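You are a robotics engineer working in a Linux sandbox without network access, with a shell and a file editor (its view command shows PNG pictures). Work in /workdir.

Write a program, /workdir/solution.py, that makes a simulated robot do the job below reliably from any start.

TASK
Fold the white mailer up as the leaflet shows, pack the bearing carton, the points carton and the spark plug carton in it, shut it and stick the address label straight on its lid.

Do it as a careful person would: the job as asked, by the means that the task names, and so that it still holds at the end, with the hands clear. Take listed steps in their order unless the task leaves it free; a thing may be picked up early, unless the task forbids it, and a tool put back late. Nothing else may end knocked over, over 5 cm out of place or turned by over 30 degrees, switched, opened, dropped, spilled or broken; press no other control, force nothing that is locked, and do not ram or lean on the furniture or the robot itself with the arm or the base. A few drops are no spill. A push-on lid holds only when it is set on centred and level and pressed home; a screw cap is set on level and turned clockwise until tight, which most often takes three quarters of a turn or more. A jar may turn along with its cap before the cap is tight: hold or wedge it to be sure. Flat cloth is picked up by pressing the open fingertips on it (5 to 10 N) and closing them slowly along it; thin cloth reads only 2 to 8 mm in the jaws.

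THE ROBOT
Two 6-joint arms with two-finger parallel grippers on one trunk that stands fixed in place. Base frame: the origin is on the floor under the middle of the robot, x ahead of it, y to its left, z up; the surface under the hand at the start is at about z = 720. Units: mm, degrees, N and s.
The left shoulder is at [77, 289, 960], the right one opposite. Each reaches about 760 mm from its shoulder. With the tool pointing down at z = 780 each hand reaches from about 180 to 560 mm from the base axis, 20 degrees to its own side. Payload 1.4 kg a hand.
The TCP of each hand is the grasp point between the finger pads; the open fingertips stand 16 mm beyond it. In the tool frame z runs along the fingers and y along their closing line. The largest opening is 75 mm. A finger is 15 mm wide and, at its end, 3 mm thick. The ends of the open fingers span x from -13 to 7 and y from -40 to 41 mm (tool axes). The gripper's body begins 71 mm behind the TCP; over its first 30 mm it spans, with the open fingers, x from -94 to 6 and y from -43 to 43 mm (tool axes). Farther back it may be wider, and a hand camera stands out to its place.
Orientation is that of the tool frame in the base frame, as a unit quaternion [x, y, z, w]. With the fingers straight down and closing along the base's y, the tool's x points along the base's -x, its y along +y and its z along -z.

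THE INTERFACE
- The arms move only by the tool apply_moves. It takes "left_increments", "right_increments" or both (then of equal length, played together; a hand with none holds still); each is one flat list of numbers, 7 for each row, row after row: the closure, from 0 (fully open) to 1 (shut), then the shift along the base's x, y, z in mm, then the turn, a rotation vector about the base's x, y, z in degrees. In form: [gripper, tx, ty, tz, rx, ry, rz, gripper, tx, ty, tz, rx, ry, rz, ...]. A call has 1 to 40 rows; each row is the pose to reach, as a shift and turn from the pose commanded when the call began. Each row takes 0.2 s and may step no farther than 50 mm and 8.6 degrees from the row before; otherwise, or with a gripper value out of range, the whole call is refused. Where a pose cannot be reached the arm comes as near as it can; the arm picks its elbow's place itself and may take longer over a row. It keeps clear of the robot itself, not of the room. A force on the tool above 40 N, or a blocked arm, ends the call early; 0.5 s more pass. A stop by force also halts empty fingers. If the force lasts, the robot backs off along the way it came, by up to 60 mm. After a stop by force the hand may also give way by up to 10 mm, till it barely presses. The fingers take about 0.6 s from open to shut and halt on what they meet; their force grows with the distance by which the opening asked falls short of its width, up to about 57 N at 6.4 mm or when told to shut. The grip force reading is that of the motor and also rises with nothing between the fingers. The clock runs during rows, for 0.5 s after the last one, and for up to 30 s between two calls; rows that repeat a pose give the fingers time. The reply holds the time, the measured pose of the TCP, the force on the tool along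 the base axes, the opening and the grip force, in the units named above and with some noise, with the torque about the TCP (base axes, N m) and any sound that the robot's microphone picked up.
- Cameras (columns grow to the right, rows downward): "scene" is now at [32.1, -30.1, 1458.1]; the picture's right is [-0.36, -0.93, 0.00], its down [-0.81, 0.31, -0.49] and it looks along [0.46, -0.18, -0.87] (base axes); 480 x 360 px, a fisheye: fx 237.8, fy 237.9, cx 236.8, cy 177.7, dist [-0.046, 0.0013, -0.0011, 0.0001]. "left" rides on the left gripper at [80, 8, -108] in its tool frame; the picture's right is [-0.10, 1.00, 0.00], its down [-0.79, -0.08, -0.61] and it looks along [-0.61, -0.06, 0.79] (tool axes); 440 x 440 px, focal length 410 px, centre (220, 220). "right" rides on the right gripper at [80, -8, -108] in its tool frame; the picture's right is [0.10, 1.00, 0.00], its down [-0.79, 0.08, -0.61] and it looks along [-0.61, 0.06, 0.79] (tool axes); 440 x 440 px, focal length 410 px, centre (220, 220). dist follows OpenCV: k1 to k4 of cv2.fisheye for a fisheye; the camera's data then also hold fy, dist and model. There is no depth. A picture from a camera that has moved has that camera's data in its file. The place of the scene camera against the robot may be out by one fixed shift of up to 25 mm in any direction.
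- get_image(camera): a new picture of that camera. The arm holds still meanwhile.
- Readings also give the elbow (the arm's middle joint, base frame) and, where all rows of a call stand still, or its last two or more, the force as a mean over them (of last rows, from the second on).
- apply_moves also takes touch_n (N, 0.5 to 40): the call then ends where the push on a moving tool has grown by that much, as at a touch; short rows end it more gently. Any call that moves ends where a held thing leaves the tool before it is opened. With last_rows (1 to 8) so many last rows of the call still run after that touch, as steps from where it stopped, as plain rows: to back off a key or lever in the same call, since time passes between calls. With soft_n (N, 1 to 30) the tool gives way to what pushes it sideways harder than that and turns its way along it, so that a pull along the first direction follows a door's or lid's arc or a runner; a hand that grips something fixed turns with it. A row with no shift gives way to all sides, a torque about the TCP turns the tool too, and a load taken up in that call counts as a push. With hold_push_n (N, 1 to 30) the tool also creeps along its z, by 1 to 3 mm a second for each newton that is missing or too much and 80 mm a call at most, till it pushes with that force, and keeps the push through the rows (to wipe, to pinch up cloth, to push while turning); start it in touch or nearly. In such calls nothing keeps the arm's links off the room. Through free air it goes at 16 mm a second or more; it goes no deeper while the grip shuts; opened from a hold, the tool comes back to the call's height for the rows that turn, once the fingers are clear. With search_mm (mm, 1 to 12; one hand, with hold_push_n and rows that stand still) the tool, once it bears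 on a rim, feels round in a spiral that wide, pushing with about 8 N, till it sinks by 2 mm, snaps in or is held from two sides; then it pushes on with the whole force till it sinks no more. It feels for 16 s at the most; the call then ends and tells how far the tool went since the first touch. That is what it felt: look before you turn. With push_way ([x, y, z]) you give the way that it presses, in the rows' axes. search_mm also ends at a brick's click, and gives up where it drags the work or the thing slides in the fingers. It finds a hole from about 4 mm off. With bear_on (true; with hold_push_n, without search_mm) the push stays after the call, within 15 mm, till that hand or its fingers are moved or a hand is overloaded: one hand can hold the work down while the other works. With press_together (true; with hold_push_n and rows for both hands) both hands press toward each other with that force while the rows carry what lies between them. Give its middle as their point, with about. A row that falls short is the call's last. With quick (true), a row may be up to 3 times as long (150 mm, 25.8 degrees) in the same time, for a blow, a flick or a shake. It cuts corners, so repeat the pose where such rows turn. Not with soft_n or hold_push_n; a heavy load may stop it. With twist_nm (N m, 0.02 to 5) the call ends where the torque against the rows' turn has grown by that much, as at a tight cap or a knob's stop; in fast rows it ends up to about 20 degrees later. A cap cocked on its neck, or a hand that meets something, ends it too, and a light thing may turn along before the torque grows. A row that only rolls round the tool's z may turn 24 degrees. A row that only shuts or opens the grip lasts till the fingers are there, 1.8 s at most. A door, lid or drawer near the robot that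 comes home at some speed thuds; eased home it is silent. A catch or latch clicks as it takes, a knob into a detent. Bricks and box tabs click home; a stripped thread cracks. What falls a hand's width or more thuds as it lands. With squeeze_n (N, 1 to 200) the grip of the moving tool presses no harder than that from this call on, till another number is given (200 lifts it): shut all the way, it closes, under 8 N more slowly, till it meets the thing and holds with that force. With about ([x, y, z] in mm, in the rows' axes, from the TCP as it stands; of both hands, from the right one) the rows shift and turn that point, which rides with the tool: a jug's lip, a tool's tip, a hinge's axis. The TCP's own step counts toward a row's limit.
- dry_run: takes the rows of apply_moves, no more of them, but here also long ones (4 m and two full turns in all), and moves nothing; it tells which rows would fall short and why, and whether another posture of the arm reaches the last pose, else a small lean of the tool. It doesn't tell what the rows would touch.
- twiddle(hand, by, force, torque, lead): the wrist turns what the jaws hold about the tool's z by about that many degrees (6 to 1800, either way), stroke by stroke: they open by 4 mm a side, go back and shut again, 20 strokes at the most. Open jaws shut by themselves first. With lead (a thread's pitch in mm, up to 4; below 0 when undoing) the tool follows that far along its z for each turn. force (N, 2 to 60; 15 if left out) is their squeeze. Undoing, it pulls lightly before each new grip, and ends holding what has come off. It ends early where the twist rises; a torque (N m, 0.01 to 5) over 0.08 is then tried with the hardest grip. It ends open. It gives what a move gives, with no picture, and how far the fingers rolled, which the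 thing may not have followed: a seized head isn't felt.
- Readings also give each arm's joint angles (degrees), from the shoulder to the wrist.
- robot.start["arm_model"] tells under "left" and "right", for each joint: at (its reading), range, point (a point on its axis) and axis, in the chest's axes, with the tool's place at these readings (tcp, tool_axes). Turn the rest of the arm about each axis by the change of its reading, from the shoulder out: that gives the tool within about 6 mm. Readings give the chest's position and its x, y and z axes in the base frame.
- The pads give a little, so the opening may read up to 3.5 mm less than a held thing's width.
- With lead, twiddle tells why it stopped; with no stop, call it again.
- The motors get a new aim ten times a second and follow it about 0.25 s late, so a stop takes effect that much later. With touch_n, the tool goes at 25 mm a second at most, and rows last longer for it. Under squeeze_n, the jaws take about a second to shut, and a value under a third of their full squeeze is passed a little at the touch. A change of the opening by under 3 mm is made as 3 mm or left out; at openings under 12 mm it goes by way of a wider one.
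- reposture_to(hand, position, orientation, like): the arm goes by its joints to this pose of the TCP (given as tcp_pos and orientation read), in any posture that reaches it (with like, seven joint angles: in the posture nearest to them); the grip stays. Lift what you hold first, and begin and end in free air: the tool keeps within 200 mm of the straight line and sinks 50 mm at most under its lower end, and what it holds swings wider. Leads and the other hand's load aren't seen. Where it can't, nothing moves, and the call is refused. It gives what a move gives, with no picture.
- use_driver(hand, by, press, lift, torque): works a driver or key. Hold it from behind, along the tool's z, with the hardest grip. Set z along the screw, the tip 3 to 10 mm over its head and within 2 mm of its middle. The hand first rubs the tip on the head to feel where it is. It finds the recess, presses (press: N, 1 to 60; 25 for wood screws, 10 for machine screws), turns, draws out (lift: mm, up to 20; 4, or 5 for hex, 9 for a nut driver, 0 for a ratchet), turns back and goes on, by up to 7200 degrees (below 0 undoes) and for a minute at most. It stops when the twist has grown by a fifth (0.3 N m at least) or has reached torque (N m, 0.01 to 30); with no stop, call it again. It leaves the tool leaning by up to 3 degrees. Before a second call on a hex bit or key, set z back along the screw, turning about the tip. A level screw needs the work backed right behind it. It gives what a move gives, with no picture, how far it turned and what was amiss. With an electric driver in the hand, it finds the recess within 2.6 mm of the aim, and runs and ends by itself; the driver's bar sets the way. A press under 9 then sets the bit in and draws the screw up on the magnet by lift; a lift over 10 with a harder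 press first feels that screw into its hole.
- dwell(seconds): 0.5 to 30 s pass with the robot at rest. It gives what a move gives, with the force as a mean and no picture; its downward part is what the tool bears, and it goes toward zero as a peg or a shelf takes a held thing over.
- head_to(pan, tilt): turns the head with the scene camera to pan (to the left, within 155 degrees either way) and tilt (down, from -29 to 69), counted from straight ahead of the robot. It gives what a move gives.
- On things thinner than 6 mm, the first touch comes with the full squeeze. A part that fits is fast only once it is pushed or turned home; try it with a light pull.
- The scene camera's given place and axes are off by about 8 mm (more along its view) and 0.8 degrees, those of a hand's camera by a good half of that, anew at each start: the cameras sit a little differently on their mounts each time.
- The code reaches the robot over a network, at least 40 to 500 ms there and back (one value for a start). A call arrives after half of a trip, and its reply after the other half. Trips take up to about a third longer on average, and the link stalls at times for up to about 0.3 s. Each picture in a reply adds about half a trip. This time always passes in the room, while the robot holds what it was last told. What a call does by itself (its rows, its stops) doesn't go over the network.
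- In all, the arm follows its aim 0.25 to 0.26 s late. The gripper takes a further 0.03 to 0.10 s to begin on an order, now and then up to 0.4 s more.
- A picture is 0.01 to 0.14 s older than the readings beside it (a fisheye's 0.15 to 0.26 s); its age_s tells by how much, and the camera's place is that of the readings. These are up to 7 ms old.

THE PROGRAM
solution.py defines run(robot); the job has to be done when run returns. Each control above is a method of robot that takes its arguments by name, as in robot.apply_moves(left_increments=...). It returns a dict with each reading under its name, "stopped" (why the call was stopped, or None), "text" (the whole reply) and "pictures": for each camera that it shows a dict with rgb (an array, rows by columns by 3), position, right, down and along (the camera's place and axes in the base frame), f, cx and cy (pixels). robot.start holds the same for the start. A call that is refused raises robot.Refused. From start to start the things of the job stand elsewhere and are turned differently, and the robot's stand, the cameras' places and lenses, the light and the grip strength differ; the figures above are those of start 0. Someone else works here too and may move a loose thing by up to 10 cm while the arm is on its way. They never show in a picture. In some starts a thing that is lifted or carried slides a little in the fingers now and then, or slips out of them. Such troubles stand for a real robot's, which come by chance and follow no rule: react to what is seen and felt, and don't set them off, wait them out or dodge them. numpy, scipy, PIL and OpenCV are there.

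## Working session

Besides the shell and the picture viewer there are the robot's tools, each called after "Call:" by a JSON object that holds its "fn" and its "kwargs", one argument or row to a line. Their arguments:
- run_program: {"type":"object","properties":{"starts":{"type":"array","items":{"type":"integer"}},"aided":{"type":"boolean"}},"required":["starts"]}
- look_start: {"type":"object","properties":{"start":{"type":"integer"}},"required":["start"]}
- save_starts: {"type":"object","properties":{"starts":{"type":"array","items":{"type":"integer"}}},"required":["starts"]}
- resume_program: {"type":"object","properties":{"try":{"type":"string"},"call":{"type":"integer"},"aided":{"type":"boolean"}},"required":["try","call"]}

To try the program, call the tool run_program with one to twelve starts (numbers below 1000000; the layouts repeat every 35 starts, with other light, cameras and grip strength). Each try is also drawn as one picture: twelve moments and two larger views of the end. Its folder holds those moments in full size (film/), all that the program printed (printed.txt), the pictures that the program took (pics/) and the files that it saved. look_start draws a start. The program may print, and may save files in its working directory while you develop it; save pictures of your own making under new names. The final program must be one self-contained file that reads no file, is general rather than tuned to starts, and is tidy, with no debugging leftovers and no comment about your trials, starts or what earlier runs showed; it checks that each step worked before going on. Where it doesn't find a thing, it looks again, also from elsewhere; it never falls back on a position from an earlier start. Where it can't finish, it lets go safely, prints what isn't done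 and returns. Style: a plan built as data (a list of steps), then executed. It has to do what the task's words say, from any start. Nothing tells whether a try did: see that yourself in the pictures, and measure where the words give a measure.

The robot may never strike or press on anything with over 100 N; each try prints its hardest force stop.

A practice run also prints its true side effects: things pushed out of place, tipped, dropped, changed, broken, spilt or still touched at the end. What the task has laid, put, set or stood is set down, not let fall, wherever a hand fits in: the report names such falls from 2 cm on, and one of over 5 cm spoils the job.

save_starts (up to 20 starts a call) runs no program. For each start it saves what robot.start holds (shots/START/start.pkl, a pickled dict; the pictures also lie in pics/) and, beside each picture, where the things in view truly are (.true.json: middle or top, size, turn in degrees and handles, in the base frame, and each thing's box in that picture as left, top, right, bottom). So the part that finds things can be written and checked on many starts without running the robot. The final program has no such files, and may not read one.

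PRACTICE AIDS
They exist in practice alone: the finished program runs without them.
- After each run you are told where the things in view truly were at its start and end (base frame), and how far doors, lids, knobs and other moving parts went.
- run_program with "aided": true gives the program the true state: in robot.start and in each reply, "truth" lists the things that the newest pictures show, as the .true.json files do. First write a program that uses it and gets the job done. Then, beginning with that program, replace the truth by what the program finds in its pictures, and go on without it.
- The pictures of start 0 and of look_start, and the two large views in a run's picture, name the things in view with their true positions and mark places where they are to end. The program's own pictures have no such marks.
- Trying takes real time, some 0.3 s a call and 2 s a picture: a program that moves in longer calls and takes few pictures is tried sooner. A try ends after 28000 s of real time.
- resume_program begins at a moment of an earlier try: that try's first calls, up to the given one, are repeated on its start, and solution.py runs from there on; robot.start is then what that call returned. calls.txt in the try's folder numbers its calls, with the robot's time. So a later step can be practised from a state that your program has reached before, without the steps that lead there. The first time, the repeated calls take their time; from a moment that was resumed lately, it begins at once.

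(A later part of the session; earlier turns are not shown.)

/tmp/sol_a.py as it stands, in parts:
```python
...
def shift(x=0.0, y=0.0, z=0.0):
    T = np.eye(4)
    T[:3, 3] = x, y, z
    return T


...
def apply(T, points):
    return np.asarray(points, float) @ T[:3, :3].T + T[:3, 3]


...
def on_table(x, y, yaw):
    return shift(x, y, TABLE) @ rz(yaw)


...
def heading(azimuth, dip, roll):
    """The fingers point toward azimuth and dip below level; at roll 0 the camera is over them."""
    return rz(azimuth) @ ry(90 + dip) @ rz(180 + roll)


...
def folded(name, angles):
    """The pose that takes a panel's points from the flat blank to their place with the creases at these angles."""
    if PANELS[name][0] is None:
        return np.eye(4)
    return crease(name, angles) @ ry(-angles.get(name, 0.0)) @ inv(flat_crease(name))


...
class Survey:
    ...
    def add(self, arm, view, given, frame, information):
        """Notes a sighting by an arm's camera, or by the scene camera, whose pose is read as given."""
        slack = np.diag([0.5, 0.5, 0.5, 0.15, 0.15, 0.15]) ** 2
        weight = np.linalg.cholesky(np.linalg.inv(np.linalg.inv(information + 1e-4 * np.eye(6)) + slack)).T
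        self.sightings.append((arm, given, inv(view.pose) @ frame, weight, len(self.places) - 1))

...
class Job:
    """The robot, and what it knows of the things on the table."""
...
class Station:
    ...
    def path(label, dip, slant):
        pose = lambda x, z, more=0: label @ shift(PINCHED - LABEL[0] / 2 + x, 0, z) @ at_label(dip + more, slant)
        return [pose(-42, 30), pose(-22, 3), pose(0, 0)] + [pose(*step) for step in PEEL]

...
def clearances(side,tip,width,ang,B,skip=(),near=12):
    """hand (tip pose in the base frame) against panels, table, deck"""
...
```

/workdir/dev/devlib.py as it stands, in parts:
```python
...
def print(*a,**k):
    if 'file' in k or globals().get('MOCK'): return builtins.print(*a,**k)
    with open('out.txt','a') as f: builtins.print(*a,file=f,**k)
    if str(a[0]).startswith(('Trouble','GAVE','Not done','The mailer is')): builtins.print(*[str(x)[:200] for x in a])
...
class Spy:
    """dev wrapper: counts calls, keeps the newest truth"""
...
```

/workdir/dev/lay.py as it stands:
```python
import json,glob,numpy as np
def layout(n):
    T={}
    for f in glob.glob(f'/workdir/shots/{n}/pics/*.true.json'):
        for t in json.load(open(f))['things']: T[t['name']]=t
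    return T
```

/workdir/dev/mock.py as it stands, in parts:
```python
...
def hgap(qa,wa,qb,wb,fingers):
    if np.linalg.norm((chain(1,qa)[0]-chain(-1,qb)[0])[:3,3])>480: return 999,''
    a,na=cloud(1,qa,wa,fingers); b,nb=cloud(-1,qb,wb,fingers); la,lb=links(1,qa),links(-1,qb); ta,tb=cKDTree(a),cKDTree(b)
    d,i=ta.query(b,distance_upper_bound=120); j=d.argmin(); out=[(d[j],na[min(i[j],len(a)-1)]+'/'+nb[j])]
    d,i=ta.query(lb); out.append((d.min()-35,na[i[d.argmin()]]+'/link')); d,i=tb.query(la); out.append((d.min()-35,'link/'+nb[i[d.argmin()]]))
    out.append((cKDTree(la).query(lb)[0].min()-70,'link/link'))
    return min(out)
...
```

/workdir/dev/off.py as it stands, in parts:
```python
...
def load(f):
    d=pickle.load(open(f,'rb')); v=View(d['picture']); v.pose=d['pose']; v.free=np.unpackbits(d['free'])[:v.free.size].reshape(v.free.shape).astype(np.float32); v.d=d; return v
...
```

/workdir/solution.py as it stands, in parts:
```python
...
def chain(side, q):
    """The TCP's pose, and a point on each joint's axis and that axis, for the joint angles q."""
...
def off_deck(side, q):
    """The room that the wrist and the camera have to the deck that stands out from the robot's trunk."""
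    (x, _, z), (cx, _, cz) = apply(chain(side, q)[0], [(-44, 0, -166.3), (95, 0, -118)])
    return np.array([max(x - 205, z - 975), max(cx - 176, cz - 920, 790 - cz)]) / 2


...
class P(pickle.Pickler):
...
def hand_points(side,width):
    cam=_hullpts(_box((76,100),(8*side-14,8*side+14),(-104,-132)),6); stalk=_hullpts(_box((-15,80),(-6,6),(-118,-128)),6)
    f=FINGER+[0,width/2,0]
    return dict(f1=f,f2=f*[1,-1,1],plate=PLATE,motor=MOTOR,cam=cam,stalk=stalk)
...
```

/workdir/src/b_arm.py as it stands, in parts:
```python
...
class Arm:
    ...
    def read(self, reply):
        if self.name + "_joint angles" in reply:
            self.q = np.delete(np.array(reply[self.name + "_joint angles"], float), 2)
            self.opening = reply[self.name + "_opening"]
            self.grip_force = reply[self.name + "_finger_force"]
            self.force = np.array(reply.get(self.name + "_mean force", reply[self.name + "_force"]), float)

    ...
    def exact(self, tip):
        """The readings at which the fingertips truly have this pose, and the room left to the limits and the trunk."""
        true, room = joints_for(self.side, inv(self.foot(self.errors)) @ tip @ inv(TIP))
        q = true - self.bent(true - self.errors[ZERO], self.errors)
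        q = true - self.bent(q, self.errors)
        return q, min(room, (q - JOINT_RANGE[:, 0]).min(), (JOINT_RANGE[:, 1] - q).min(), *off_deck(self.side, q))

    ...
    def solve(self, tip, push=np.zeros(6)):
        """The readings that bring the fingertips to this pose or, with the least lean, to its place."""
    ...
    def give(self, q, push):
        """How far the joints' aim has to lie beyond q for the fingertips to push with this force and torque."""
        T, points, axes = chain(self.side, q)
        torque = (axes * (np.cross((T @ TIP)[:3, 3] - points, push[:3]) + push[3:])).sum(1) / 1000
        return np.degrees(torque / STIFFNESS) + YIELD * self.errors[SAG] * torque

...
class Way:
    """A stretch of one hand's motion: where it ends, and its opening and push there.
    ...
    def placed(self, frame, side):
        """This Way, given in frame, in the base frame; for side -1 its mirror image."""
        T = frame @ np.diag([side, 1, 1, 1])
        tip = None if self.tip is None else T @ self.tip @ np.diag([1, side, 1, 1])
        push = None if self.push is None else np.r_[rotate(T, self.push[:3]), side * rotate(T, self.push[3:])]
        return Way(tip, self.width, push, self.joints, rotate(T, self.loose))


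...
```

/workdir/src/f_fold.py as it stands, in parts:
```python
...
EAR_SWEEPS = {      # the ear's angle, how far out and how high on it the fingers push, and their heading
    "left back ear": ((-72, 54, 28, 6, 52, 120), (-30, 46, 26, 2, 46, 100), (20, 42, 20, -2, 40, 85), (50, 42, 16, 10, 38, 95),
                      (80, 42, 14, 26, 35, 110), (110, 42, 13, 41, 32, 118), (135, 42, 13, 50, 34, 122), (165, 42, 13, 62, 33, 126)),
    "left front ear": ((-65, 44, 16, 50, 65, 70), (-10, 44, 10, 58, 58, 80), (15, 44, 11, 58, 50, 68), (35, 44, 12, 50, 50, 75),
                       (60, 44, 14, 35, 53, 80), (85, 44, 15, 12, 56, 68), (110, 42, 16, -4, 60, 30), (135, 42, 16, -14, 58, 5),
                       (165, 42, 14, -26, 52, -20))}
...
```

```bash
cd /workdir && cat > dev/earscan.py <<'E'
import sys,pickle,numpy as np
src=open('/workdir/dev/mock.py').read().split('#MAIN')[0]; exec(src)
class R: start=pickle.load(open('/workdir/shots/22/start.pkl','rb')); Refused=KeyError
job=Job(Spy(R())); arm=job.right; name='left front ear'
places=[(395,10,-90),(395,90,-88),(395,140,-86),(371,170,-89),(393,220,-83)]
def test(a,reach,height,turns,B):
    ang={'front':88,'back':88,'left outer':90,'left top':80,'left inner':100,'right back ear':95,'right front ear':a,'right inner':19}
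    p=apply(folded(name,{'front':86,name:a}),(-100-reach,-(62+height),-5))
    T=Way(shift(*p)@heading(*turns)).placed(B,-1).tip; q,room=arm.exact(T)
    if room<2: return -99,'room %.0f'%room
    TOUCH.add('right front ear')
    c=clearances(-1,T,0,ang,B,near=30); c=[(float(s.split('=')[1].split()[0]),s) for s in c if '=' in s and 'ROOM' not in s and not (s.startswith('right front ear:f') and float(s.split('=')[1])>1.5)]
    c=[(v+(8 if ':f' in s else 0),s) for v,s in c]
    H=Way(shift(-12,0,3)@heading(60,57,150)).placed(B,1).tip; qh=job.left.solve(H); qa=qh+job.left.give(qh,np.r_[0,0,-17,0,0,0])
    g=min(hgap(qh,0,q,0,True),hgap(qa,0,q,0,False)); c.append((g[0]-8,'hand '+g[1])); c.append((2*room,'room'))
    return min(c)
if __name__=='__main__':
  for row in EAR_SWEEPS[name][4:]:
    print(row,[('%.0f %s'%test(row[0],row[1],row[2],row[3:],on_table(*p))) for p in places])
  for row in EAR_SWEEPS[name][5:]:
    for ps in (places[:3],places[2:]):
      res=[]
      for az,dip,roll in product(range(row[3]-10,row[3]+31,10),range(row[4]-8,row[4]+25,8),range(row[5]-40,row[5]+41,20)):
        v=99
        for p in ps[::-2]:
            t=test(row[0],row[1],row[2],(az,dip,roll),on_table(*p)); v=min(v,t[0])
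            if v<3: break
        res.append((round(v),az,dip,roll))
      print(row[0],ps[0],sorted(res)[::-1][:7],flush=True)
E
time python3 dev/earscan.py
```

```text
(60, 44, 14, 35, 53, 80) ['19 right inner:plate@73=19', '19 right inner:plate@73=19', '19 right inner:plate@73=19', '19 right inner:plate@73=19', '19 right inner:plate@73=19']
(85, 44, 15, 12, 56, 68) ['13 right inner:plate@73=13', '13 right inner:plate@73=13', '13 right inner:plate@73=13', '13 right inner:plate@73=13', '13 right inner:plate@73=13']
(110, 42, 16, -4, 60, 30) ['9 right inner:plate@73=9', '9 right inner:plate@73=9', '4 right wing:wrist@140=4', '0 right wing:wrist@141=-0', '-1 right wing:wrist@146=-1']
(135, 42, 16, -14, 58, 5) ['9 right wing:wrist@169=9', '-1 right wing:wrist@139=-1', '-1 right wing:wrist@142=-1', '-1 right wing:wrist@145=-1', '-1 right wing:wrist@150=-1']
(165, 42, 14, -26, 52, -20) ['1 right wing:wrist@166=1', '0 right wing:wrist@143=0', '0 right wing:wrist@142=-0', '-99 room -9', '-99 room -3']
85 (395, 10, -90) [(33, 42, 56, 88), (28, 42, 64, 68), (27, 42, 72, 68), (27, 32, 64, 68), (24, 42, 48, 108), (22, 42, 64, 88), (22, 22, 64, 48)]
85 (395, 140, -86) [(33, 42, 56, 88), (33, 32, 64, 68), (30, 42, 72, 68), (28, 42, 64, 68), (24, 42, 48, 108), (22, 42, 64, 88), (22, 32, 72, 68)]
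110 (395, 10, -90) [(18, 26, 68, 50), (18, 26, 60, 70), (13, 26, 60, 50), (11, 16, 52, 70), (10, 16, 68, 30), (10, 16, 60, 50), (10, 16, 60, 30)]
110 (395, 140, -86) [(22, 26, 68, 50), (18, 26, 60, 70), (13, 26, 60, 50), (13, 16, 60, 50), (12, 26, 76, 50), (11, 16, 68, 50), (11, 16, 52, 70)]
135 (395, 10, -90) [(12, 16, 58, 45), (7, 16, 66, 45), (4, 6, 58, 25), (3, 16, 74, 45), (2, -24, 50, -15), (1, 6, 74, 25), (1, -4, 58, 5)]
135 (395, 140, -86) [(12, 16, 66, 45), (12, 16, 58, 45), (8, 6, 58, 25), (5, 16, 74, 45), (4, 6, 66, 25), (2, 6, 74, 25), (2, -24, 50, -15)]
165 (395, 10, -90) [(7, 4, 60, 20), (5, 4, 68, 20), (3, 4, 52, 20), (1, 4, 76, 20), (0, -6, 76, 20), (0, -6, 68, 20), (0, -6, 52, 20)]
165 (395, 140, -86) [(0, -6, 76, 20), (0, -6, 60, 20), (0, -6, 52, 20), (0, -16, 52, 20), (0, -26, 76, 0), (0, -26, 60, 20), (0, -36, 76, 0)]
real	0m25.857s
user	0m25.982s
sys	0m0.048s
```

```bash
cd /workdir && cat > /tmp/c.py <<'E'
import sys; sys.path.insert(0,'/workdir/dev')
from earscan import *
places=[(415,-110,-98),(415,-10,-90),(395,90,-88),(395,140,-86),(371,170,-89),(393,220,-83)]
for a,re_,h in ((150,42,15),(160,42,14),(165,42,14),(165,42,20),(165,48,14),(165,36,14)):
    res=[]
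    for az,dip,roll in product(range(-6,21,5),range(50,81,6),range(0,56,8)):
        v=[]
        for p in places[::-1]:
            t=test(a,re_,h,(az,dip,roll),on_table(*p)); v.append(t)
            if t[0]<-0.5 and len(v)>1: break
        else: res.append((round(np.mean([min(x[0],10) for x in v])+min(v)[0],1),az,dip,roll,[round(x[0]) for x in v],min(v)[1]))
    print(a,re_,h)
    for r in sorted(res)[::-1][:3]: print('   ',r,flush=True)
E
time python3 /tmp/c.py
```

```text
150 42 15
    (np.float64(14.0), 19, 68, 48, [7, 7, 7, 7, 7, 7], 'right front ear:f2@41=-1')
    (np.float64(14.0), 19, 62, 48, [7, 7, 7, 7, 7, 7], 'front:f2@55=-1')
    (np.float64(14.0), 19, 56, 48, [7, 7, 7, 7, 7, 7], 'front:f2@42=-1')
160 42 14
    (np.float64(14.0), 19, 74, 48, [7, 7, 7, 7, 7, 7], 'front:f2@51=-1')
    (np.float64(14.0), 19, 68, 48, [7, 7, 7, 7, 7, 7], 'front:f2@52=-1')
    (np.float64(14.0), 19, 62, 48, [7, 7, 7, 7, 7, 7], 'front:f2@44=-1')
165 42 14
    (np.float64(14.0), 19, 74, 48, [7, 7, 7, 7, 7, 7], 'front:f2@44=-1')
    (np.float64(14.0), 19, 68, 48, [7, 7, 7, 7, 7, 7], 'front:f2@44=-1')
    (np.float64(14.0), 19, 62, 48, [7, 7, 7, 7, 7, 7], 'front:f2@43=-1')
165 42 20
    (np.float64(14.0), 19, 74, 48, [7, 7, 7, 7, 7, 7], 'front:f2@44=-1')
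    (np.float64(14.0), 19, 68, 48, [7, 7, 7, 7, 7, 7], 'front:f2@35=-1')
    (np.float64(14.0), 19, 62, 48, [7, 7, 7, 7, 7, 7], 'front:f2@43=-1')
165 48 14
    (np.float64(14.0), 19, 68, 48, [7, 7, 7, 7, 7, 7], 'front:f2@32=-1')
    (np.float64(14.0), 19, 62, 48, [7, 7, 7, 7, 7, 7], 'right front ear:f2@46=-1')
    (np.float64(14.0), 19, 56, 48, [7, 7, 7, 7, 7, 7], 'front:f2@29=-1')
165 36 14
    (np.float64(14.0), 19, 74, 48, [7, 7, 7, 7, 7, 7], 'front:f2@35=-1')
    (np.float64(14.0), 19, 68, 48, [7, 7, 7, 7, 7, 7], 'front:f2@29=-1')
    (np.float64(14.0), 19, 62, 48, [7, 7, 7, 7, 7, 7], 'front:f2@36=-1')
real	1m36.710s
user	1m36.706s
sys	0m0.048s
```

```bash
cd /workdir && grep -h -E "\] (front ear|ears) " runs/098*/out.txt | sed -E 's/  +/ /g; s/F\[[^]]*\]//; s/w0 g[0-9]+//' | cut -c1-140; cat > /tmp/c.py <<'E'
import sys; sys.path.insert(0,'/workdir/dev')
src=open('/workdir/dev/earscan.py').read().split("if __name__")[0].replace("(8 if ':f' in s else 0)","(3 if ':f' in s else 0)"); exec(src)
places=[(415,-110,-98),(415,-10,-90),(395,90,-88),(395,140,-86),(371,170,-89),(393,220,-83)]
for a,re_,h in ((135,42,16),(150,42,15),(160,42,14),(160,50,20)):
    res=[]
    for az,dip,roll in product(range(-11,21,5),range(50,81,6),range(0,56,8)):
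        v=[]
        for p in places[::-1]:
            t=test(a,re_,h,(az,dip,roll),on_table(*p)); v.append(t)
            if t[0]<2.5 and len(v)>2: break
        else: res.append((round(np.mean([min(x[0],10) for x in v])+min(v)[0],1),az,dip,roll,[round(x[0]) for x in v],min(v)[1]))
    print(a,re_,h)
    for r in sorted(res)[::-1][:3]: print('   ',r,flush=True)
E
time python3 /tmp/c.py
```

```text
[695] front ear l [-58.5 -44.8 18.2]   bW=77 fW=77 LbE=98 LfE=160 RbE=-17 RfE=-1 [415,45,721] -87
[728] ears l [-373.4 -66.1 188.9]  w40 g0 RfE=-1 [415,45,721] -87
[638] front ear l [-59. -45. 17.2]   bW=76 fW=77 LbE=97 LfE=159 RbE=-11 RfE=-1 [425,48,721] -90
[671] ears l [-371.3 -83.8 192.2]  w40 g0 LfE=95 RfE=-1 [423,50,721] -89
[701] front ear l [-59. -45.5 17.8]   bW=73 fW=76 LbE=96 LfE=158 RbE=-8 RfE=-1 [423,21,721] -88
[734] ears l [-372.5 -75.6 187.9]  w40 g0 RfE=-1 [423,21,721] -88
[574] front ear l [-59. -46.3 17.5]   bW=78 fW=85 LbE=99 LfE=163 RbE=-24 RfE=-34 [416,5,721] -91
[607] ears l [-368.9 -92.7 190.1]  w40 g0 RfE=-33 [416,5,721] -91
[821] front ear r [ 59.2 -46.2 17.2]   bW=90 fW=90 LfE=90 RbE=99 RfE=164 [389,14,721] -90
[828] ears r [371.8 -66.3 184.6]   LfE=90 [389,14,721] -90
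[725] front ear l [-59.3 -45.8 18.9]   bW=78 fW=77 LbE=97 LfE=161 RbE=-15 RfE=-5 [416,8,721] -90
[758] ears l [-370.2 -81.1 190.7]  w40 g0 RbE=-15 RfE=-5 [417,9,721] -90
[976] front ear r [ 59.4 -45.6 18.3]   bW=89 fW=90 LfE=90 RbE=99 RfE=164 [388,41,721] -90
[983] ears r [371. -66.3 184.7]   LfE=90 RbE=99 [389,40,721] -90
[587] front ear l [-58.4 -45.7 17.8]   bW=74 fW=75 LbE=97 LfE=158 RbE=-13 RfE=-1 [416,2,721] -90
[620] ears l [-369.9 -80. 189.3]  w40 g0 LfE=94 RfE=-1 [416,3,721] -90
[838] front ear r [ 60.8 -45.5 18.1]   bW=88 fW=90 LfE=90 RbE=95 RfE=166 [391,48,721] -89
[845] ears r [367.7 -71.4 191.1]   LfE=90 [391,47,721] -89
[631] front ear l [-58. -44.1 18.4]   bW=75 fW=77 LbE=99 LfE=158 RbE=-13 RfE=-1 [428,99,721] -83
[666] ears l [-377.2 -40.2 189.3]  w40 g0 RfE=-1 [428,100,721] -82
[609] front ear l [-59. -44.8 18.7]   bW=75 fW=78 LbE=98 LfE=159 RbE=-14 RfE=-7 [425,24,721] -94
[642] ears l [-362.5 -111. 191.5]  w40 g0 LfE=95 RfE=-7 [425,24,721] -94
[626] front ear l [-58.7 -45.2 18. ]   bW=75 fW=74 LbE=97 LfE=161 RbE=-12 RfE=0 [428,28,721] -93
[659] ears l [-367.3 -112.5 189.4]  w40 g0 LfE=96 RfE=0 [428,29,721] -93
[877] front ear r [ 58.7 -46.3 17.7]   bW=88 fW=90 LfE=90 RbE=96 RfE=165 [403,12,721] -90
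[884] ears r [371.4 -74.3 181.9]   LfE=90 [403,12,721] -90
[570] front ear l [-59.6 -45. 18.3]   bW=77 fW=74 LbE=97 LfE=160 RbE=-16 RfE=-1 [415,10,721] -90
[603] ears l [-371.2 -89.6 185.9]  w40 g0 RfE=-1 [415,12,721] -90
[815] front ear r [ 61.3 -43.5 19. ]   bW=89 fW=90 LfE=90 RbE=98 RfE=162 [386,100,721] -87
[822] ears r [367.1 -86.8 184.7]   LfE=90 [386,100,721] -87
[557] front ear l [-59. -43.8 16.8]   bW=77 fW=78 LbE=97 LfE=159 RbE=-15 RfE=-1 [406,12,721] -90
[590] ears l [-370.1 -82. 191. ]  w40 g0 RfE=-1 [407,13,721] -90
135 42 16
    (np.float64(16.0), 19, 56, 48, [8, 8, 8, 8, 8, 8], 'front:f2@48=5')
    (np.float64(15.7), 14, 56, 48, [9, 9, 9, 9, 7, 9], 'right wing:wrist@140=7')
    (np.float64(14.0), 14, 56, 40, [7, 7, 7, 7, 7, 7], 'right inner:plate@73=7')
150 42 15
    (np.float64(6.0), 19, 74, 48, [3, 3, 3, 3, 3, 3], 'front:f2@51=-0')
    (np.float64(-113.0), 14, 74, 32, [3, -99, 3, 3, 3, 3], 'room -2')
    (np.float64(-113.0), -1, 56, 16, [3, -99, 3, 3, 3, 3], 'room -2')
160 42 14
160 50 20
    (np.float64(6.0), 19, 56, 48, [3, 3, 3, 3, 3, 3], 'front:f2@44=-0')
    (np.float64(6.0), 14, 74, 40, [3, 3, 3, 3, 3, 3], 'front:f2@45=0')
    (np.float64(6.0), 14, 56, 48, [3, 3, 3, 3, 3, 3], 'front:f2@46=-0')
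real	1m20.430s
user	1m20.202s
sys	0m0.110s
```

```bash
cd /workdir && cat > /tmp/c.py <<'E'
import sys; sys.path.insert(0,'/workdir/dev')
src=open('/workdir/dev/earscan.py').read().split("if __name__")[0].replace("(8 if ':f' in s else 0)","(20 if ':f' in s else 0)"); exec(src)
places=[(415,-110,-98),(415,-10,-90),(395,90,-88),(395,140,-86),(371,170,-89),(393,220,-83)]
for row in ((85, 44,15, 26,56,72), (110, 42,16, 22,58,62), (135, 42,16, 15,56,47), (160, 44,16, 6,56,32),(160, 44,16, 10,56,40),(160, 44,16, 12,56,44),(160, 42,16, 12,60,44)):
    print(row,[('%.0f %s'%test(row[0],row[1],row[2],row[3:],on_table(*p))).replace('right ','') for p in places])
    a=row[0]; B=on_table(395,90,-88); ang={'front':89,'back':88,'left outer':90,'left top':80,'left inner':100,'right back ear':95,'right front ear':a,'right inner':19}
    p=apply(folded(name,{'front':86,name:a}),(-100-row[1],-(62+row[2]),-5))
    for fw in (89,84,80): print('     ',fw,clearances(-1,Way(shift(*p)@heading(*row[3:])).placed(B,-1).tip,0,{**ang,'front':fw},B,near=8))
E
time python3 /tmp/c.py
```

```text
(85, 44, 15, 26, 56, 72) ['17 inner:plate@73=17', '17 inner:plate@73=17', '17 inner:plate@73=17', '17 inner:plate@73=17', '17 inner:plate@73=17', '17 inner:plate@73=17']
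      89 []
      84 []
      80 []
(110, 42, 16, 22, 58, 62) ['15 inner:plate@73=15', '15 inner:plate@73=15', '15 inner:plate@73=15', '15 inner:plate@73=15', '15 inner:plate@73=15', '15 inner:plate@73=15']
      89 []
      84 []
      80 []
(135, 42, 16, 15, 56, 47) ['9 inner:plate@73=9', '9 inner:plate@73=9', '9 inner:plate@73=9', '9 inner:plate@73=9', '9 inner:plate@73=9', '9 inner:plate@73=9']
      89 []
      84 []
      80 []
(160, 44, 16, 6, 56, 32) ['8 wing:wrist@139=8', '8 wing:wrist@142=8', '9 inner:plate@73=9', '9 inner:plate@73=9', '9 inner:plate@73=9', '9 inner:plate@73=9']
      89 ['front:f2@48=-1', 'right front ear:f2@45=-1']
      84 ['front:f2@54=-1', 'right front ear:f2@54=-1']
      80 ['front:f2@58=-1', 'right front ear:f2@51=-1']
(160, 44, 16, 10, 56, 40) ['8 wing:wrist@139=8', '10 inner:plate@73=10', '10 inner:plate@73=10', '10 inner:plate@73=10', '10 inner:plate@73=10', '10 inner:plate@73=10']
      89 ['front:f2@55=-1']
      84 ['front:f2@51=-1', 'right front ear:f2@37=-1']
      80 ['front:f2@51=-0', 'right front ear:f2@56=-1']
(160, 44, 16, 12, 56, 44) ['9 wing:wrist@139=9', '12 inner:plate@73=12', '12 inner:plate@73=12', '12 inner:plate@73=12', '12 inner:plate@73=12', '12 inner:plate@73=12']
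      89 ['front:f2@35=-1', 'right front ear:f2@41=-1']
      84 ['front:f2@55=-1', 'right front ear:f2@51=-1']
      80 ['front:f2@55=-0', 'right front ear:f2@48=-1']
(160, 42, 16, 12, 60, 44) ['8 wing:wrist@143=8', '10 wing:wrist@150=10', '12 wing:wrist@159=12', '12 wing:wrist@161=12', '16 wing:wrist@160=16', '13 wing:wrist@161=13']
      89 ['front:f2@38=-0', 'right front ear:f2@38=-1']
      84 ['front:f2@55=-1', 'right front ear:f2@51=-1']
      80 ['front:f2@55=-1', 'right front ear:f2@48=-1']
real	0m2.176s
user	0m2.282s
sys	0m0.068s
```

```bash
cd /workdir && cat > /tmp/c.py <<'E'
import sys; sys.path.insert(0,'/workdir/dev')
src=open('/workdir/dev/earscan.py').read().split("if __name__")[0].replace("(8 if ':f' in s else 0)","(0 if ':f' in s else 0)").replace("ang={'front':88,","ang={'lid':LID,'front':88,"); exec(src)
places=[(395,10,-90),(395,90,-88),(395,140,-86),(371,170,-89),(393,220,-83)]
for row in EAR_SWEEPS[name][-2:]:
  for LID in (0,-10,-20,-30,-40): print(row,LID,[('%.0f %s'%test(row[0],row[1],row[2],row[3:],on_table(*p))).replace('right ','') for p in places])
LID=-12
for a,re_,h in ((158,42,14),(158,50,22)):
    res=[]
    for az,dip,roll in product(range(-50,21,7),range(46,95,8),range(-60,61,12)):
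        v=[]
        for p in places[:1:-1]:
            t=test(a,re_,h,(az,dip,roll),on_table(*p)); v.append(t)
            if t[0]<0.5: break
        else: res.append((round(np.mean([min(x[0],10) for x in v])+min(v)[0],1),az,dip,roll,[round(x[0]) for x in v],min(v)[1]))
    print(a,re_,h)
    for r in sorted(res)[::-1][:6]: print('   ',r,flush=True)
E
time python3 /tmp/c.py
```

```text
(135, 42, 16, -14, 58, 5) 0 ['8 back ear:f1@41=8', '-1 wing:wrist@139=-1', '-1 wing:wrist@142=-1', '-1 wing:wrist@145=-1', '-1 wing:wrist@150=-1']
(135, 42, 16, -14, 58, 5) -10 ['4 wing:wrist@159=4', '-1 wing:wrist@139=-1', '0 wing:wrist@145=-0', '-1 wing:wrist@165=-1', '0 wing:wrist@160=-0']
(135, 42, 16, -14, 58, 5) -20 ['2 wing:wrist@144=2', '2 wing:wrist@145=2', '4 wing:wrist@151=4', '5 wing:wrist@158=5', '6 wing:wrist@156=6']
(135, 42, 16, -14, 58, 5) -30 ['8 back ear:f1@41=8', '8 back ear:f1@41=8', '8 back ear:f1@41=8', '8 back ear:f1@41=8', '8 back ear:f1@41=8']
(135, 42, 16, -14, 58, 5) -40 ['8 back ear:f1@41=8', '8 back ear:f1@41=8', '8 back ear:f1@41=8', '8 back ear:f1@41=8', '8 back ear:f1@41=8']
(165, 42, 14, -26, 52, -20) 0 ['1 wing:wrist@166=1', '0 wing:wrist@143=0', '0 wing:wrist@142=-0', '-99 room -9', '-99 room -3']
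(165, 42, 14, -26, 52, -20) -10 ['0 wing:wrist@176=-0', '-1 wing:wrist@190=-1', '-1 wing:wrist@161=-1', '-99 room -9', '-99 room -3']
(165, 42, 14, -26, 52, -20) -20 ['-1 wing:wrist@152=-1', '0 wing:wrist@155=-0', '-1 wing:wrist@158=-1', '-99 room -9', '-99 room -3']
(165, 42, 14, -26, 52, -20) -30 ['3 back ear:plate@73=3', '3 back ear:plate@73=3', '3 back ear:plate@73=3', '-99 room -9', '-99 room -3']
(165, 42, 14, -26, 52, -20) -40 ['3 back ear:plate@73=3', '3 back ear:plate@73=3', '3 back ear:plate@73=3', '-99 room -9', '-99 room -3']
158 42 14
    (np.float64(4.3), -1, 54, 48, [2, 3, 2], 'right wing:wrist@156=2')
    (np.float64(4.0), 6, 54, 60, [2, 2, 2], 'front:f2@45=2')
    (np.float64(4.0), -15, 86, 24, [2, 2, 2], 'front:f2@48=2')
    (np.float64(2.3), -8, 54, 24, [1, 1, 2], 'right wing:wrist@156=1')
    (np.float64(2.0), 20, 86, 60, [1, 1, 1], 'front:f2@48=1')
    (np.float64(2.0), 6, 62, 60, [1, 1, 1], 'front:f2@50=1')
158 50 22
    (np.float64(12.0), -1, 78, 36, [6, 6, 6], 'front:f2@42=6')
    (np.float64(10.0), 13, 78, 60, [5, 5, 5], 'front:f2@45=5')
    (np.float64(10.0), 6, 78, 48, [5, 5, 5], 'front:f2@42=5')
    (np.float64(9.3), -8, 78, 24, [6, 6, 4], 'lid:wrist@156=4')
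    (np.float64(8.0), 6, 78, 36, [4, 4, 4], 'front:f2@42=4')
    (np.float64(8.0), 6, 70, 60, [4, 4, 4], 'right wing:plate@73=4')
real	0m19.183s
user	0m19.238s
sys	0m0.078s
```

```bash
cd /workdir && grep -n "PANELS" -A22 src/b_box.py | head -40; cat > /tmp/c.py <<'E'
import sys; sys.path.insert(0,'/workdir/dev')
src=open('/workdir/dev/earscan.py').read().split("if __name__")[0].replace("(8 if ':f' in s else 0)","(0 if ':f' in s else 0)").replace("ang={'front':88,","ang={'lid':LID,'front':88,"); exec(src)
places=[(415,-110,-98),(415,-10,-90),(395,90,-88),(371,170,-89),(393,220,-83)]
LID=-5
for a,re_,h in ((160,44,18),(160,44,24),(160,47,22),(160,44,30)):
    res=[]
    for az,dip,roll in product(range(-15,14,7),range(54,87,8),range(12,73,10)):
        v=[]
        for p in places[::-1]:
            t=test(a,re_,h,(az,dip,roll),on_table(*p)); v.append(t)
            if t[0]<-0.5: break
        else: res.append((round(np.mean([min(x[0],10) for x in v])+min(v)[0],1),az,dip,roll,[round(x[0]) for x in v],min(v)[1]))
    print(a,re_,h)
    for r in sorted(res)[::-1][:4]: print('   ',r,flush=True)
E
time python3 /tmp/c.py
```

```text
34:PANELS = list_panels()
35-
36-
37-def flat_crease(name):
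38-    """A frame on a panel's crease in the flat blank: x runs out along the panel, z to the mailer's inside."""
39:    _, point, way, _ = PANELS[name]
40-    return shift(*point, CARD / 2) @ rz(np.degrees(np.arctan2(way[1], way[0])))
41-
42-
43-def folded(name, angles):
44-    """The pose that takes a panel's points from the flat blank to their place with the creases at these angles."""
45:    if PANELS[name][0] is None:
46-        return np.eye(4)
47-    return crease(name, angles) @ ry(-angles.get(name, 0.0)) @ inv(flat_crease(name))
48-
49-
50-def crease(name, angles):
51-    """Where that frame of a panel's crease is with the other creases at these angles."""
52:    return folded(PANELS[name][0], angles) @ flat_crease(name)
53-
54-
160 44 18
    (np.float64(2.0), -1, 78, 22, [1, 1, 1, 1, 1], 'front:f2@42=1')
    (np.float64(0.8), -15, 86, 12, [2, 2, 0, 0, 0], 'lid:wrist@152=0')
    (np.float64(0.6), 6, 54, 62, [1, 1, 1, 0, 0], 'right wing:wrist@139=-0')
    (np.float64(0.2), 13, 78, 62, [0, 1, 0, 0, 0], 'lid:wrist@152=0')
160 44 24
    (np.float64(6.0), -1, 78, 22, [3, 3, 3, 3, 3], 'front:f2@38=3')
    (np.float64(4.8), 6, 86, 32, [3, 3, 3, 2, 3], 'lid:wrist@152=2')
    (np.float64(4.0), 6, 78, 42, [2, 2, 2, 2, 2], 'front:f2@38=2')
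    (np.float64(4.0), 6, 78, 32, [2, 2, 2, 2, 2], 'front:f2@38=2')
160 47 22
    (np.float64(2.8), 6, 78, 42, [2, 2, 1, 2, 2], 'lid:wrist@154=1')
    (np.float64(2.4), 6, 54, 72, [4, 4, 4, 0, 0], 'right wing:wrist@144=0')
    (np.float64(2.0), 13, 86, 42, [3, 3, 3, 0, 1], 'lid:wrist@152=0')
    (np.float64(2.0), 6, 70, 42, [1, 1, 1, 1, 1], 'front:f2@45=1')
160 44 30
    (np.float64(9.6), -1, 78, 22, [5, 5, 5, 5, 5], 'room')
    (np.float64(8.8), 13, 86, 42, [5, 5, 5, 4, 5], 'lid:wrist@152=4')
    (np.float64(8.0), 6, 78, 32, [4, 4, 4, 4, 4], 'front:f2@32=4')
    (np.float64(8.0), 6, 70, 52, [4, 4, 4, 4, 4], 'front:f2@35=4')
real	0m29.213s
user	0m29.369s
sys	0m0.036s
```

```bash
cd /workdir && cat > /tmp/b.py <<'E'
import sys,pickle,numpy as np
G={'__name__':'sol'}; exec(open('/workdir/solution.py').read(),G); globals().update({k:v for k,v in G.items() if not k.startswith('__') and k!='print'})
L=np.loadtxt('/workdir/runs/098_start10/log.txt')[0::2]
for r in L[-5:]:
    q=r[7:13]; T,P,A=chain(1,q); print(q,T[:3,3],'x',T[:3,0],'z',T[:3,2],off_deck(1,q)*2)
    for n,p in hand_points(1,75).items():
        p=apply(T,p); k=p[:,0].argmin(); print('    ',n,p[k],end='')
    print('\n   ',P[2:5].round().tolist())
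E
python3 /tmp/b.py; sed -n '84,92p' runs/098_start10/calls.txt; sed -n 1,33p src/b_box.py
```

```text
[ 19.2  10.4 156.3   7.7  70.1  99.8] [227.1 138.7 781.2] x [-0.2 -0.9  0.4] z [-0.  -0.4 -0.9] [34.1 37.4]
     f1 [160.8 160.7 822.8]     f2 [262.6 120.9 769.3]     plate [178.3 161.9 834.7]     motor [208.5 214.1 844.2]     cam [190.6  87.1 912.7]     stalk [210.2 107.6 919.4]
    [[124.0, 278.0, 1220.0], [232.0, 240.0, 995.0], [239.0, 238.0, 921.0]]
[ 19.5  10.  155.6   7.7  70.6  99.6] [232.9 136.8 783.5] x [-0.2 -0.9  0.3] z [-0.  -0.3 -0.9] [37.4 39.6]
     f1 [165.8 159.2 823.7]     f2 [268.4 118.7 772.4]     plate [183.  160.2 836. ]     motor [213.4 212.2 846.2]     cam [193.   85.2 914.1]     stalk [212.6 105.6 921.3]
    [[122.0, 278.0, 1220.0], [234.0, 238.0, 998.0], [242.0, 235.0, 924.0]]
[ 19.5  10.3 156.3   6.8  70.5  99.7] [230.1 137.5 781.3] x [-0.2 -0.9  0.3] z [-0.  -0.4 -0.9] [34.9 37.3]
     f1 [163.1 159.9 821.7]     f2 [265.6 119.5 770.1]     plate [180.4 161.  833.9]     motor [210.7 213.  844. ]     cam [190.6  86.  912.1]     stalk [210.2 106.5 919.2]
    [[123.0, 278.0, 1220.0], [232.0, 239.0, 995.0], [240.0, 236.0, 922.0]]
[ 19.2  10.5 156.1   7.   70.5  99.6] [231.  138.4 781. ] x [-0.2 -0.9  0.3] z [-0.  -0.3 -0.9] [35.9 38.8]
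     f1 [164.  160.4 821.6]     f2 [266.6 120.5 769.7]     plate [181.4 161.6 833.8]     motor [211.5 213.7 843.9]     cam [192.1  86.6 911.8]     stalk [211.7 107.1 918.9]
    [[124.0, 278.0, 1220.0], [233.0, 240.0, 995.0], [241.0, 237.0, 922.0]]
[ 19.7  13.1 156.6   4.6  70.3 100.2] [226.8 137.4 772.7] x [-0.2 -0.9  0.3] z [-0.  -0.3 -0.9] [33.9 37. ]
     f1 [160.5 159.4 814.3]     f2 [262.2 119.6 760.7]     plate [178.  160.5 826.2]     motor [208.3 212.7 835.9]     cam [190.1  85.5 904. ]     stalk [209.8 106.  910.8]
    [[135.0, 273.0, 1217.0], [232.0, 238.0, 987.0], [239.0, 236.0, 913.0]]
84 162.8 s apply_moves
85 163.9 s apply_moves
86 164.9 s apply_moves
87 165.8 s apply_moves
88 167.0 s dwell
89 167.3 s get_image
90 167.6 s get_image
91 168.0 s get_image
# ---------------------------------------------------------------- the mailer

def mirrored(half):
    return list(half) + [(-x, y) for x, y in half[::-1] if x]


def flipped(outline, sx=1, sy=1):
    return [(sx * x, sy * y) for x, y in outline[::sx * sy]]


def list_panels():
    """Each panel of the flat blank: its parent, a point of its crease, the way it runs from there, its outline."""
    panels = {
        "floor": (None, None, None, mirrored([(103.3, -61.5), (103.3, 61.5)])),
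        "front": ("floor", (0, -61.5), (0, -1), mirrored(
            [(0, -111.5), (4, -112.3), (7.2, -114.5), (9.3, -118), (10, -122.3), (99.8, -122.3), (99.8, -61.5)])),
        "back": ("floor", (0, 61.5), (0, 1), mirrored([(99.8, 61.5), (99.8, 122.4)])),
        "lid": ("back", (0, 122.4), (0, 1), mirrored([(92, 122.4), (92, 242.4)])),
        "tuck": ("lid", (0, 242.4), (0, 1), mirrored(
            [(87.8, 242.4), (87.8, 277), (86.3, 283.5), (82, 290), (76, 294.8), (68, 297.3)]))}
    ear = [(99.8, 64.3), (153.7, 64.3), (157.6, 68), (157.6, 104.2), (133, 118.4), (99.8, 120.7)]
    for side, s in (("left", -1), ("right", 1)):
        for name, parent, x, outline in (
                ("front ear", "front", 99.8, flipped(ear, 1, -1)), ("back ear", "back", 99.8, ear),
                ("outer", "floor", 103.3, [(103.3, -63.3), (164.3, -63.3), (164.3, 63.3), (103.3, 63.3)]),
                ("top", side + " outer", 164.3, [(164.3, -59), (171.1, -59), (171.1, 59), (164.3, 59)]),
                ("inner", side + " top", 171.1, [(171.1, -59), (230.3, -56), (230.3, 56), (171.1, 59)]),
                ("wing", "lid", 92, [(92, 123.5), (97, 123.5), (101, 126.7), (109, 130.6), (115.3, 135.3), (121.7, 141.5),
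                                     (133.6, 157), (144.2, 176), (144.2, 217.7), (92, 235.8)])):
            panels[side + " " + name] = parent, (s * x, 0), (s, 0), flipped(outline, s)
    return panels
```

```bash
cd /workdir && cat src/g_lid.py src/h_label.py
```

```text
# ---------------------------------------------------------------- the lid

LID = 61.5                      # the height of the shut lid
TRAY = {**STANDING, **{side + part: angle for side in ("left ", "right ") for part, angle in (
    ("front ear", 90), ("back ear", 90), ("outer", 90), ("top", 80), ("inner", 100))}}


def hold_side(job, arm):
    """Holds the mailer by its side wall."""
    jaws = lambda height=0: shift(-99.5, -26, 44 + height) @ heading(90, 45, 180)
    job.swing(arm, Way(jaws(70), 40))
    job.confirm()
    job.move(arm, jaws(70), jaws())
    job.rig.settle(arm)
    job.rig.grip(arm, 0, 26)
    job.move(arm, Way(push=(0, 0, -12)))
    job.confirm()

    def release():
        job.move(arm, SLACK)
        job.rig.grip(arm, 40)
        job.move(arm, jaws(70))
    return release


def at_flap(panel, lid, angle, point, slant, camera, tilt=0):
    """Jaws either side of a flap's plane, at a point of its crease's frame; they point at the crease, but for slant."""
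    return crease(panel, {**TRAY, "lid": lid}) @ ry(-angle) @ shift(*point) @ ry(-tilt) @ tool(
        (0, 0, 0), (-cos(slant), sin(slant), 0), (camera * sin(slant), camera * cos(slant), 0))


def turn_flap(job, arm, panel, along, slant, moment, lids):
    """Turns the tuck or a wing in between the fingers, while the lid goes through the given angles."""
    def turned(a, share):
        lid = np.interp(a, (0, 105), lids)
        tip, hinge = at_flap(panel, lid, a, (26, along, 0), slant, 1), crease(panel, {**TRAY, "lid": lid})
        force = 0 * UP if "wing" in panel else rotate(rx(lid), BACK) * (moment + 4 * (lids[0] - lid)) / 120
        torque = -hinge[:3, 1] * moment - np.cross(tip[:3, 3] - apply(hinge, (0, along, 0)), force)
        return Way(tip, 0, share * np.r_[force, torque])

    #@ nm=panel.replace('left',arm.name); K=('lid','tuck','Llidwing','Rlidwing','fW','bW'); base={**job.assume}; job.assume=base; TOUCH.add(nm)
    start = at_flap(panel, 0, lids[0], (26, along, 0), slant, 1)
    job.swing(arm, Way(start @ shift(z=-80), 50))
    job.move(arm, start)
    job.rig.settle(arm)
    job.move(arm, Way(turned(0, 0).tip, 20), speed=60)
    job.rig.grip(arm, 0)
    #@ brief(job,'pinched',arm,arm.name,*K); job.assume=lambda s:{**base,nm:105*s,'lid':np.interp(s,(0,1),lids)}
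    job.follow(arm, *[turned(a, min(1, a / 30)) for a in steps(0, 105, 10)], most=3)
    job.rig.wait(8)
    #@ brief(job,'turned',arm,'scene',*K); job.assume=lambda s:{**base,nm:105-40*s,'lid':np.interp(105-40*s,(0,105),lids)}
    job.move(arm, *[turned(a, (a - 65) / 40) for a in steps(105, 65, 10)])
    #@ job.assume=job.assume(1)
    job.rig.grip(arm, 24)
    job.draw_back(arm, 70)
    #@ brief(job,'let go',arm,'',*K)


def flatten_wing(job, arm):
    """Squeezes a wing that has been turned in flat against the lid, so that it keeps more than a right angle."""
    def beside(x, width):
        """One finger is just behind the lid, with its tip so far out from the wing's crease."""
        return at_flap("left wing", 0, 0, (x, -190, width / 2 - 5), 35, -1)

    def astride(x, width=44):
        return Way(beside(x, width), width, (np.interp(x, (-25, 0, 25, 35), (3.2, 4.5, 1.4, 0)), 0, 0))

    #@ nm=arm.name+' wing'; K=('lid','tuck','Llidwing','Rlidwing','LWtop','RWtop'); base={**job.assume}; job.assume=base; TOUCH.add(nm); lids=(0,0)
    job.swing(arm, Way(astride(50).tip @ shift(z=-35), 44))
    job.move(arm, astride(50))
    job.rig.settle(arm)
    #@ brief(job,'before',arm,arm.name,*K); job.assume=lambda s:{**base,nm:65+60*s*s,'lid':np.interp(s,(0,.67),lids)}
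    job.follow(arm, *map(astride, steps(50, -25, 7)), most=6)
    #@ brief(job,'astride',arm,arm.name,*K); job.assume=None
    job.move(arm, astride(-25, 14), speed=30)
    job.rig.grip(arm, 0)
    job.move(arm, SLACK)
    job.rig.wait(10)
    #@ brief(job,'flat',arm,arm.name,*K)
    job.move(arm, Way(beside(-25, 72), 72), beside(40, 72), speed=50)
    #@ job.assume={**base,nm:103,'lid':lids[1]/2}; brief(job,'flap done',arm,'scene',*K)


def fold_wing(job, arm):
    #@ job.assume={**job.angles}; TOUCH.update([a+b for a in ('left ','right ') for b in ('outer','inner','top','front ear')])
    release = hold_side(job, job.other(arm))
    if job.angles.get(arm.name + " wing", 0) < 45:
        turn_flap(job, arm, "left wing", -205, 33, 160, (0, 0))
        job.angles[arm.name + " wing"] = 65
    flatten_wing(job, arm)
    job.angles[arm.name + " wing"] = 103
    job.stand_off(arm)
    release()
    job.stand_off(job.other(arm))


def fold_tuck(job, arm):
    #@ job.assume={**job.angles}
    release = hold_side(job, job.other(arm))
    turn_flap(job, arm, "tuck", 65, -14, 280, (15, -28))
    job.angles["tuck"] = 58
    job.stand_off(arm)
    release()
    job.stand_off(job.other(arm))


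def shut_lid(job, arm):
    """Brings the lid down with one finger on it, while the other keeps the tuck turned in. That pushes the mailer
    back, so the other hand backs it up."""
    helper = job.other(arm)

    def jaws(lid, point, tilt, slant, width, finger):
        T = at_flap("tuck", lid, 0, (point[0], -24, point[2]), slant, 1, tilt)
        return T @ shift(0, -finger * np.sign(T[:3, 1] @ rotate(rx(lid), -BACK)) * width / 2, 0)

    def push(lid, along, onto):
        return rotate(crease("tuck", {**TRAY, "lid": lid}), (-along, 0, onto))

    def tucking(tuck):
        lid, tilt, slant, width, along, onto = between(tuck, (
            (58, -5, 12, -48, 58, 0, 0), (62, 5, 5, -46, 58, 1.5, 0.4), (70, 13, 0, -42, 58, 3, 0.2), (82, 15, -10, -38, 58, 4.3, 0),
            (95, 14, -18, -35, 54, 5.5, -0.3), (113, 14, -28, -35, 46, 6.6, -0.6)))
        return Way(jaws(lid, apply(ry(-tuck), (40, 0, -1.4)), tilt, slant, width, 1), width, push(lid, along, onto))

    def astride(lid, along=7.0):
        return Way(jaws(lid, (-30, 0, -1.4), -30, -35, 33, -1), 33, push(lid, along, np.interp(lid, (14, 30), (0, 2.2 - along / 7))),
                   loose=push(lid, 1, 0))

    def pressing(lid, width=62):
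        return Way(jaws(lid, (-30, 0, -1.4), -10 - 0.7 * lid, -35, width, -1), width, push(lid, 0, 3.5))

    def backing(force=0.0, off=0.0):
        return Way(shift(-26 - off, 68 + off / 2, 46 + off) @ heading(-3, 45, 90), 0, -force * BACK, loose=BACK)

    #@ K=('lid','tuck','Llidwing','Rlidwing','fW','bW'); base={**TRAY,'tuck':58,'left wing':104,'right wing':104}; job.assume={**base,'lid':-5}; TOUCH.update(['lid','front','tuck'])
    job.swing(helper, backing(off=70))
    job.swing(arm, Way(shift(-50, 0, 25) @ tucking(58).tip, 58))
    job.confirm()
    job.move(arm, shift(z=14) @ tucking(58).tip)
    job.rig.settle(arm)
    #@ brief(job,'before',arm,arm.name,*K)
    for tuck in (58, 60, 62, 66, *steps(66, 113, 6), 113):
        #@ job.assume={**base,'lid':np.interp(tuck,(58,62,70),(-5,5,14)),'tuck':tuck}
        job.follow(arm, tucking(tuck), most=3)
        #@ brief(job,'t%d'%tuck,arm,arm.name*int(tuck in(62,113)),*K,wait=0)
    job.move(helper, shift(0, 14) @ backing().tip, backing(0.8), speed=80)
    job.rig.grip(arm, 33)
    #@ brief(job,'backed',helper,helper.name,*K); brief(job,'   ',arm,'',wait=0)
    for lid in steps(14, 66, 7):
        #@ job.assume={**base,'lid':lid,'tuck':114}
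        way = astride(lid)
        job.rig.follow(job.placed({arm: [way], helper: [backing(max(0.8, way.push[1] - 0.5))]}), most=3)
        #@ brief(job,'a%d'%lid,arm,arm.name*int(lid>65),*K,wait=0)
    job.rig.move(job.placed({arm: [Way(pressing(68, 33).tip, 33, push(68, 2, 3))], helper: [backing(1.5)]}), 60)
    #@ brief(job,'turned',arm,arm.name,*K,wait=0)
    for lid in (69, 73, 78, 84, 90, 90):
        #@ job.assume={**base,'lid':lid,'tuck':np.interp(lid,(70,90),(104,90))}
        job.follow(arm, pressing(lid), most=3, speed=50)
        #@ brief(job,'p%d'%lid,arm,arm.name*int(lid==78),*K,wait=0)
        if (arm.tip - arm.wanted)[2, 3] > 16:
            raise Failed("the lid doesn't go down")
    for force in (6, 9):
        job.move(arm, Way(push=(0, 0, -force)))
        #@ brief(job,'press',arm,'',*K)
    job.move(helper, Way(shift(0, 14) @ backing().tip, push=(0, 0, 0)), backing(off=70))
    job.rig.wait(8)
    #@ brief(job,'home',arm,'',*K)
    job.move(arm, SLACK, shift(z=80) @ pressing(90).tip, speed=40)
    job.angles.update(lid=90, tuck=90)
    job.stand_off(arm, helper)


def lid_is_shut(job, arm):
    """Looks at the lid from the side."""
    helper = job.other(arm)
    job.locate()
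    job.swing(helper, Way(shift(-150, 0, 120) @ heading(0, 82, 180), OPEN))
    job.angles["lid"] = job.fit(job.look(helper), job.frame, ["lid"])[1]["lid"]
    #@ brief(job,'lid seen at %.0f'%job.angles['lid'],helper,helper.name,'lid','tuck','LWtop','RWtop')
    job.stand_off(helper)
    return job.angles["lid"] > 84


# ---------------------------------------------------------------- the label

PINCHED = 14.0                  # the length of the label's free end that is taken between the fingers
PEEL = ((3, 12, 4), (8, 25, 10), (16, 38, 15), (20, 52, 15), (15, 70, 15), (0, 90, 10))      # ahead, up, more dip
LABEL_PLACE = (17, -4)


def at_label(dip, slant):
    """Jaws over and under a strip that runs along x and dips; they point along it, but for slant."""
    return ry(dip) @ tool((0, 0, 0), (cos(slant), sin(slant), 0), (0, -1, 0))


def laying(job, slant, angle, height=0):
    """The pose at which the label's far end lies on the lid and the rest of it rises at an angle."""
    free = LABEL[0] - PINCHED - 4
    far_end = job.frame @ shift(LABEL_PLACE[0], LABEL_PLACE[1] + LABEL[0] / 2, LID) @ rz(90)
    return far_end @ shift(-free * cos(angle), 0, free * sin(angle) + height) @ at_label(28, slant)


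def peel_label(job, arm):
    """Takes the label by its free end and peels it off the feeder. Gives the slant of the fingers on it."""
    def path(label, dip, slant):
        pose = lambda x, z, more=0: label @ shift(PINCHED - LABEL[0] / 2 + x, 0, z) @ at_label(dip + more, slant)
        return [pose(-42, 30), pose(-22, 3), pose(0, 0)] + [pose(*step) for step in PEEL]

    def merit(dip, slant):
        room = arm.room(*path(job.label, dip, slant), laying(job, slant, 5), laying(job, slant, 38, 30))
        return min(room, 5) - (dip - 30) / 8 - abs(slant - 5) / 20

    job.label = job.find(find_label, "label")
    dip, slant = max(product(range(30, 56, 5), range(-15, 56, 10)), key=lambda choice: merit(*choice))
    job.swing_to(arm, Way(path(job.label, dip, slant)[0], OPEN))
    job.rig.settle(arm)
    view = job.look(arm)
    light = np.minimum(view.light / 2.2, 1)
    seen = max((fit_place(view, light, label_faces, seek(view, [(light, label_faces)], shift(z=z) @ job.label, 14, (-4, 0, 4), 2.0), 6.0)
                for z in (-6, 0, 6)), key=lambda fit: fit[1])
    #@ print('   label',dip,slant,(seen[0]-job.label)[:3,3],round(yaw_of(seen[0])-yaw_of(job.label),1),round(seen[1],2))
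    if seen[1] < 0.6:
        raise Moved("the label isn't where it was")
    _, before, grasp, *peel = path(seen[0], dip, slant)
    job.rig.move({arm: [Way(before, 26)]}, 60)
    job.rig.settle(arm)
    job.rig.move({arm: [grasp]}, 30)
    job.rig.settle(arm)
    #@ brief(job,'at label',arm,arm.name)
    job.rig.grip(arm, 0)
    job.rig.wait(1)
    job.rig.move({arm: peel}, 30)
    #@ brief(job,'peeled',arm,arm.name)
    return slant


def stick_label(job, arm):
    """Lays the label on the lid from its far end on; the other hand presses it down."""
    helper = job.other(arm)
    dab = lambda y, height=0: shift(LABEL_PLACE[0], LABEL_PLACE[1] + y, LID + height) @ heading(-15, 58, 180)
    slant = peel_label(job, arm)
    job.locate()
    job.swing_to(arm, laying(job, slant, 38, 55))
    job.confirm()
    job.rig.move({arm: [laying(job, slant, 38, 55), laying(job, slant, 38, 12)]})
    job.rig.settle(arm, within=0.5)
    #@ brief(job,'above',arm,arm.name)
    for angle in (38, 30, 20, 10, 5):
        job.rig.move({arm: [laying(job, slant, angle)]}, 30)
        job.rig.settle(arm, tries=2)
    job.swing(helper, Way(shift(-135, 10, 25) @ dab(24), 0))
    job.move(helper, dab(24, 20), dab(24, 6))
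    job.rig.settle(helper)
    job.move(helper, dab(24), Way(push=(0, 0, -7)), speed=30)
    #@ brief(job,'pressed',helper,helper.name)
    job.rig.grip(arm, 6)
    away = [shift(*rotate(job.frame, way)) @ laying(job, slant, 5) for way in ((0, -15, 5), (0, -35, 15), (110, -45, 60))]
    job.rig.move({arm: away[:2]}, 20)
    job.rig.move({arm: away[2:]})
    job.stand_off(arm)
    job.move(helper, SLACK, dab(24, 25))
    for y, width in product((36, 18, 0, -18, -36), (0, 40)):
        pose = lambda height: shift(LABEL_PLACE[0], LABEL_PLACE[1] + y, LID + height) @ heading(60, 80, 180)
        job.move(helper, Way(pose(14), width), pose(2), Way(push=-7 * UP), SLACK, pose(14), speed=60)
    job.move(helper, pose(60))
    job.stand_off(helper)


def label_is_on(job, arm):
    """Whether the label's print is seen on the lid, and lies straight."""
    over = lambda dip: Way(shift(-20, -10 + 2 * (dip - 105), LID + 80) @ heading(90, dip, 180), OPEN)
    job.swing(arm, over(job.handiest(arm, (105, 95, 85, 75), lambda dip: [over(dip)])))
    view = job.look(arm)
    job.stand_off(arm)
    x, y = np.meshgrid(np.arange(-75, 75, 0.5), np.arange(-52, 52, 0.5))
    uv = view.project(apply(job.frame, np.stack([x, y, 0 * x + LID], -1)))
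    light = sample(view.light, uv)
    ink = (light < 0.92 * blur(light, 5)) & grown(sample(view.free, uv) > 0.99, -12)
    if ink.sum() < 400:
        return False
    lines = lambda a: np.square(np.histogram(y[ink] * cos(a) - x[ink] * sin(a), np.arange(-90.25, 90))[0]).sum()
    skew = max(np.arange(-30, 30, 0.5), key=lines)
    #@ print('   ink',ink.sum(),skew,x[ink].mean(),y[ink].mean())
    return abs(skew) < 8
```

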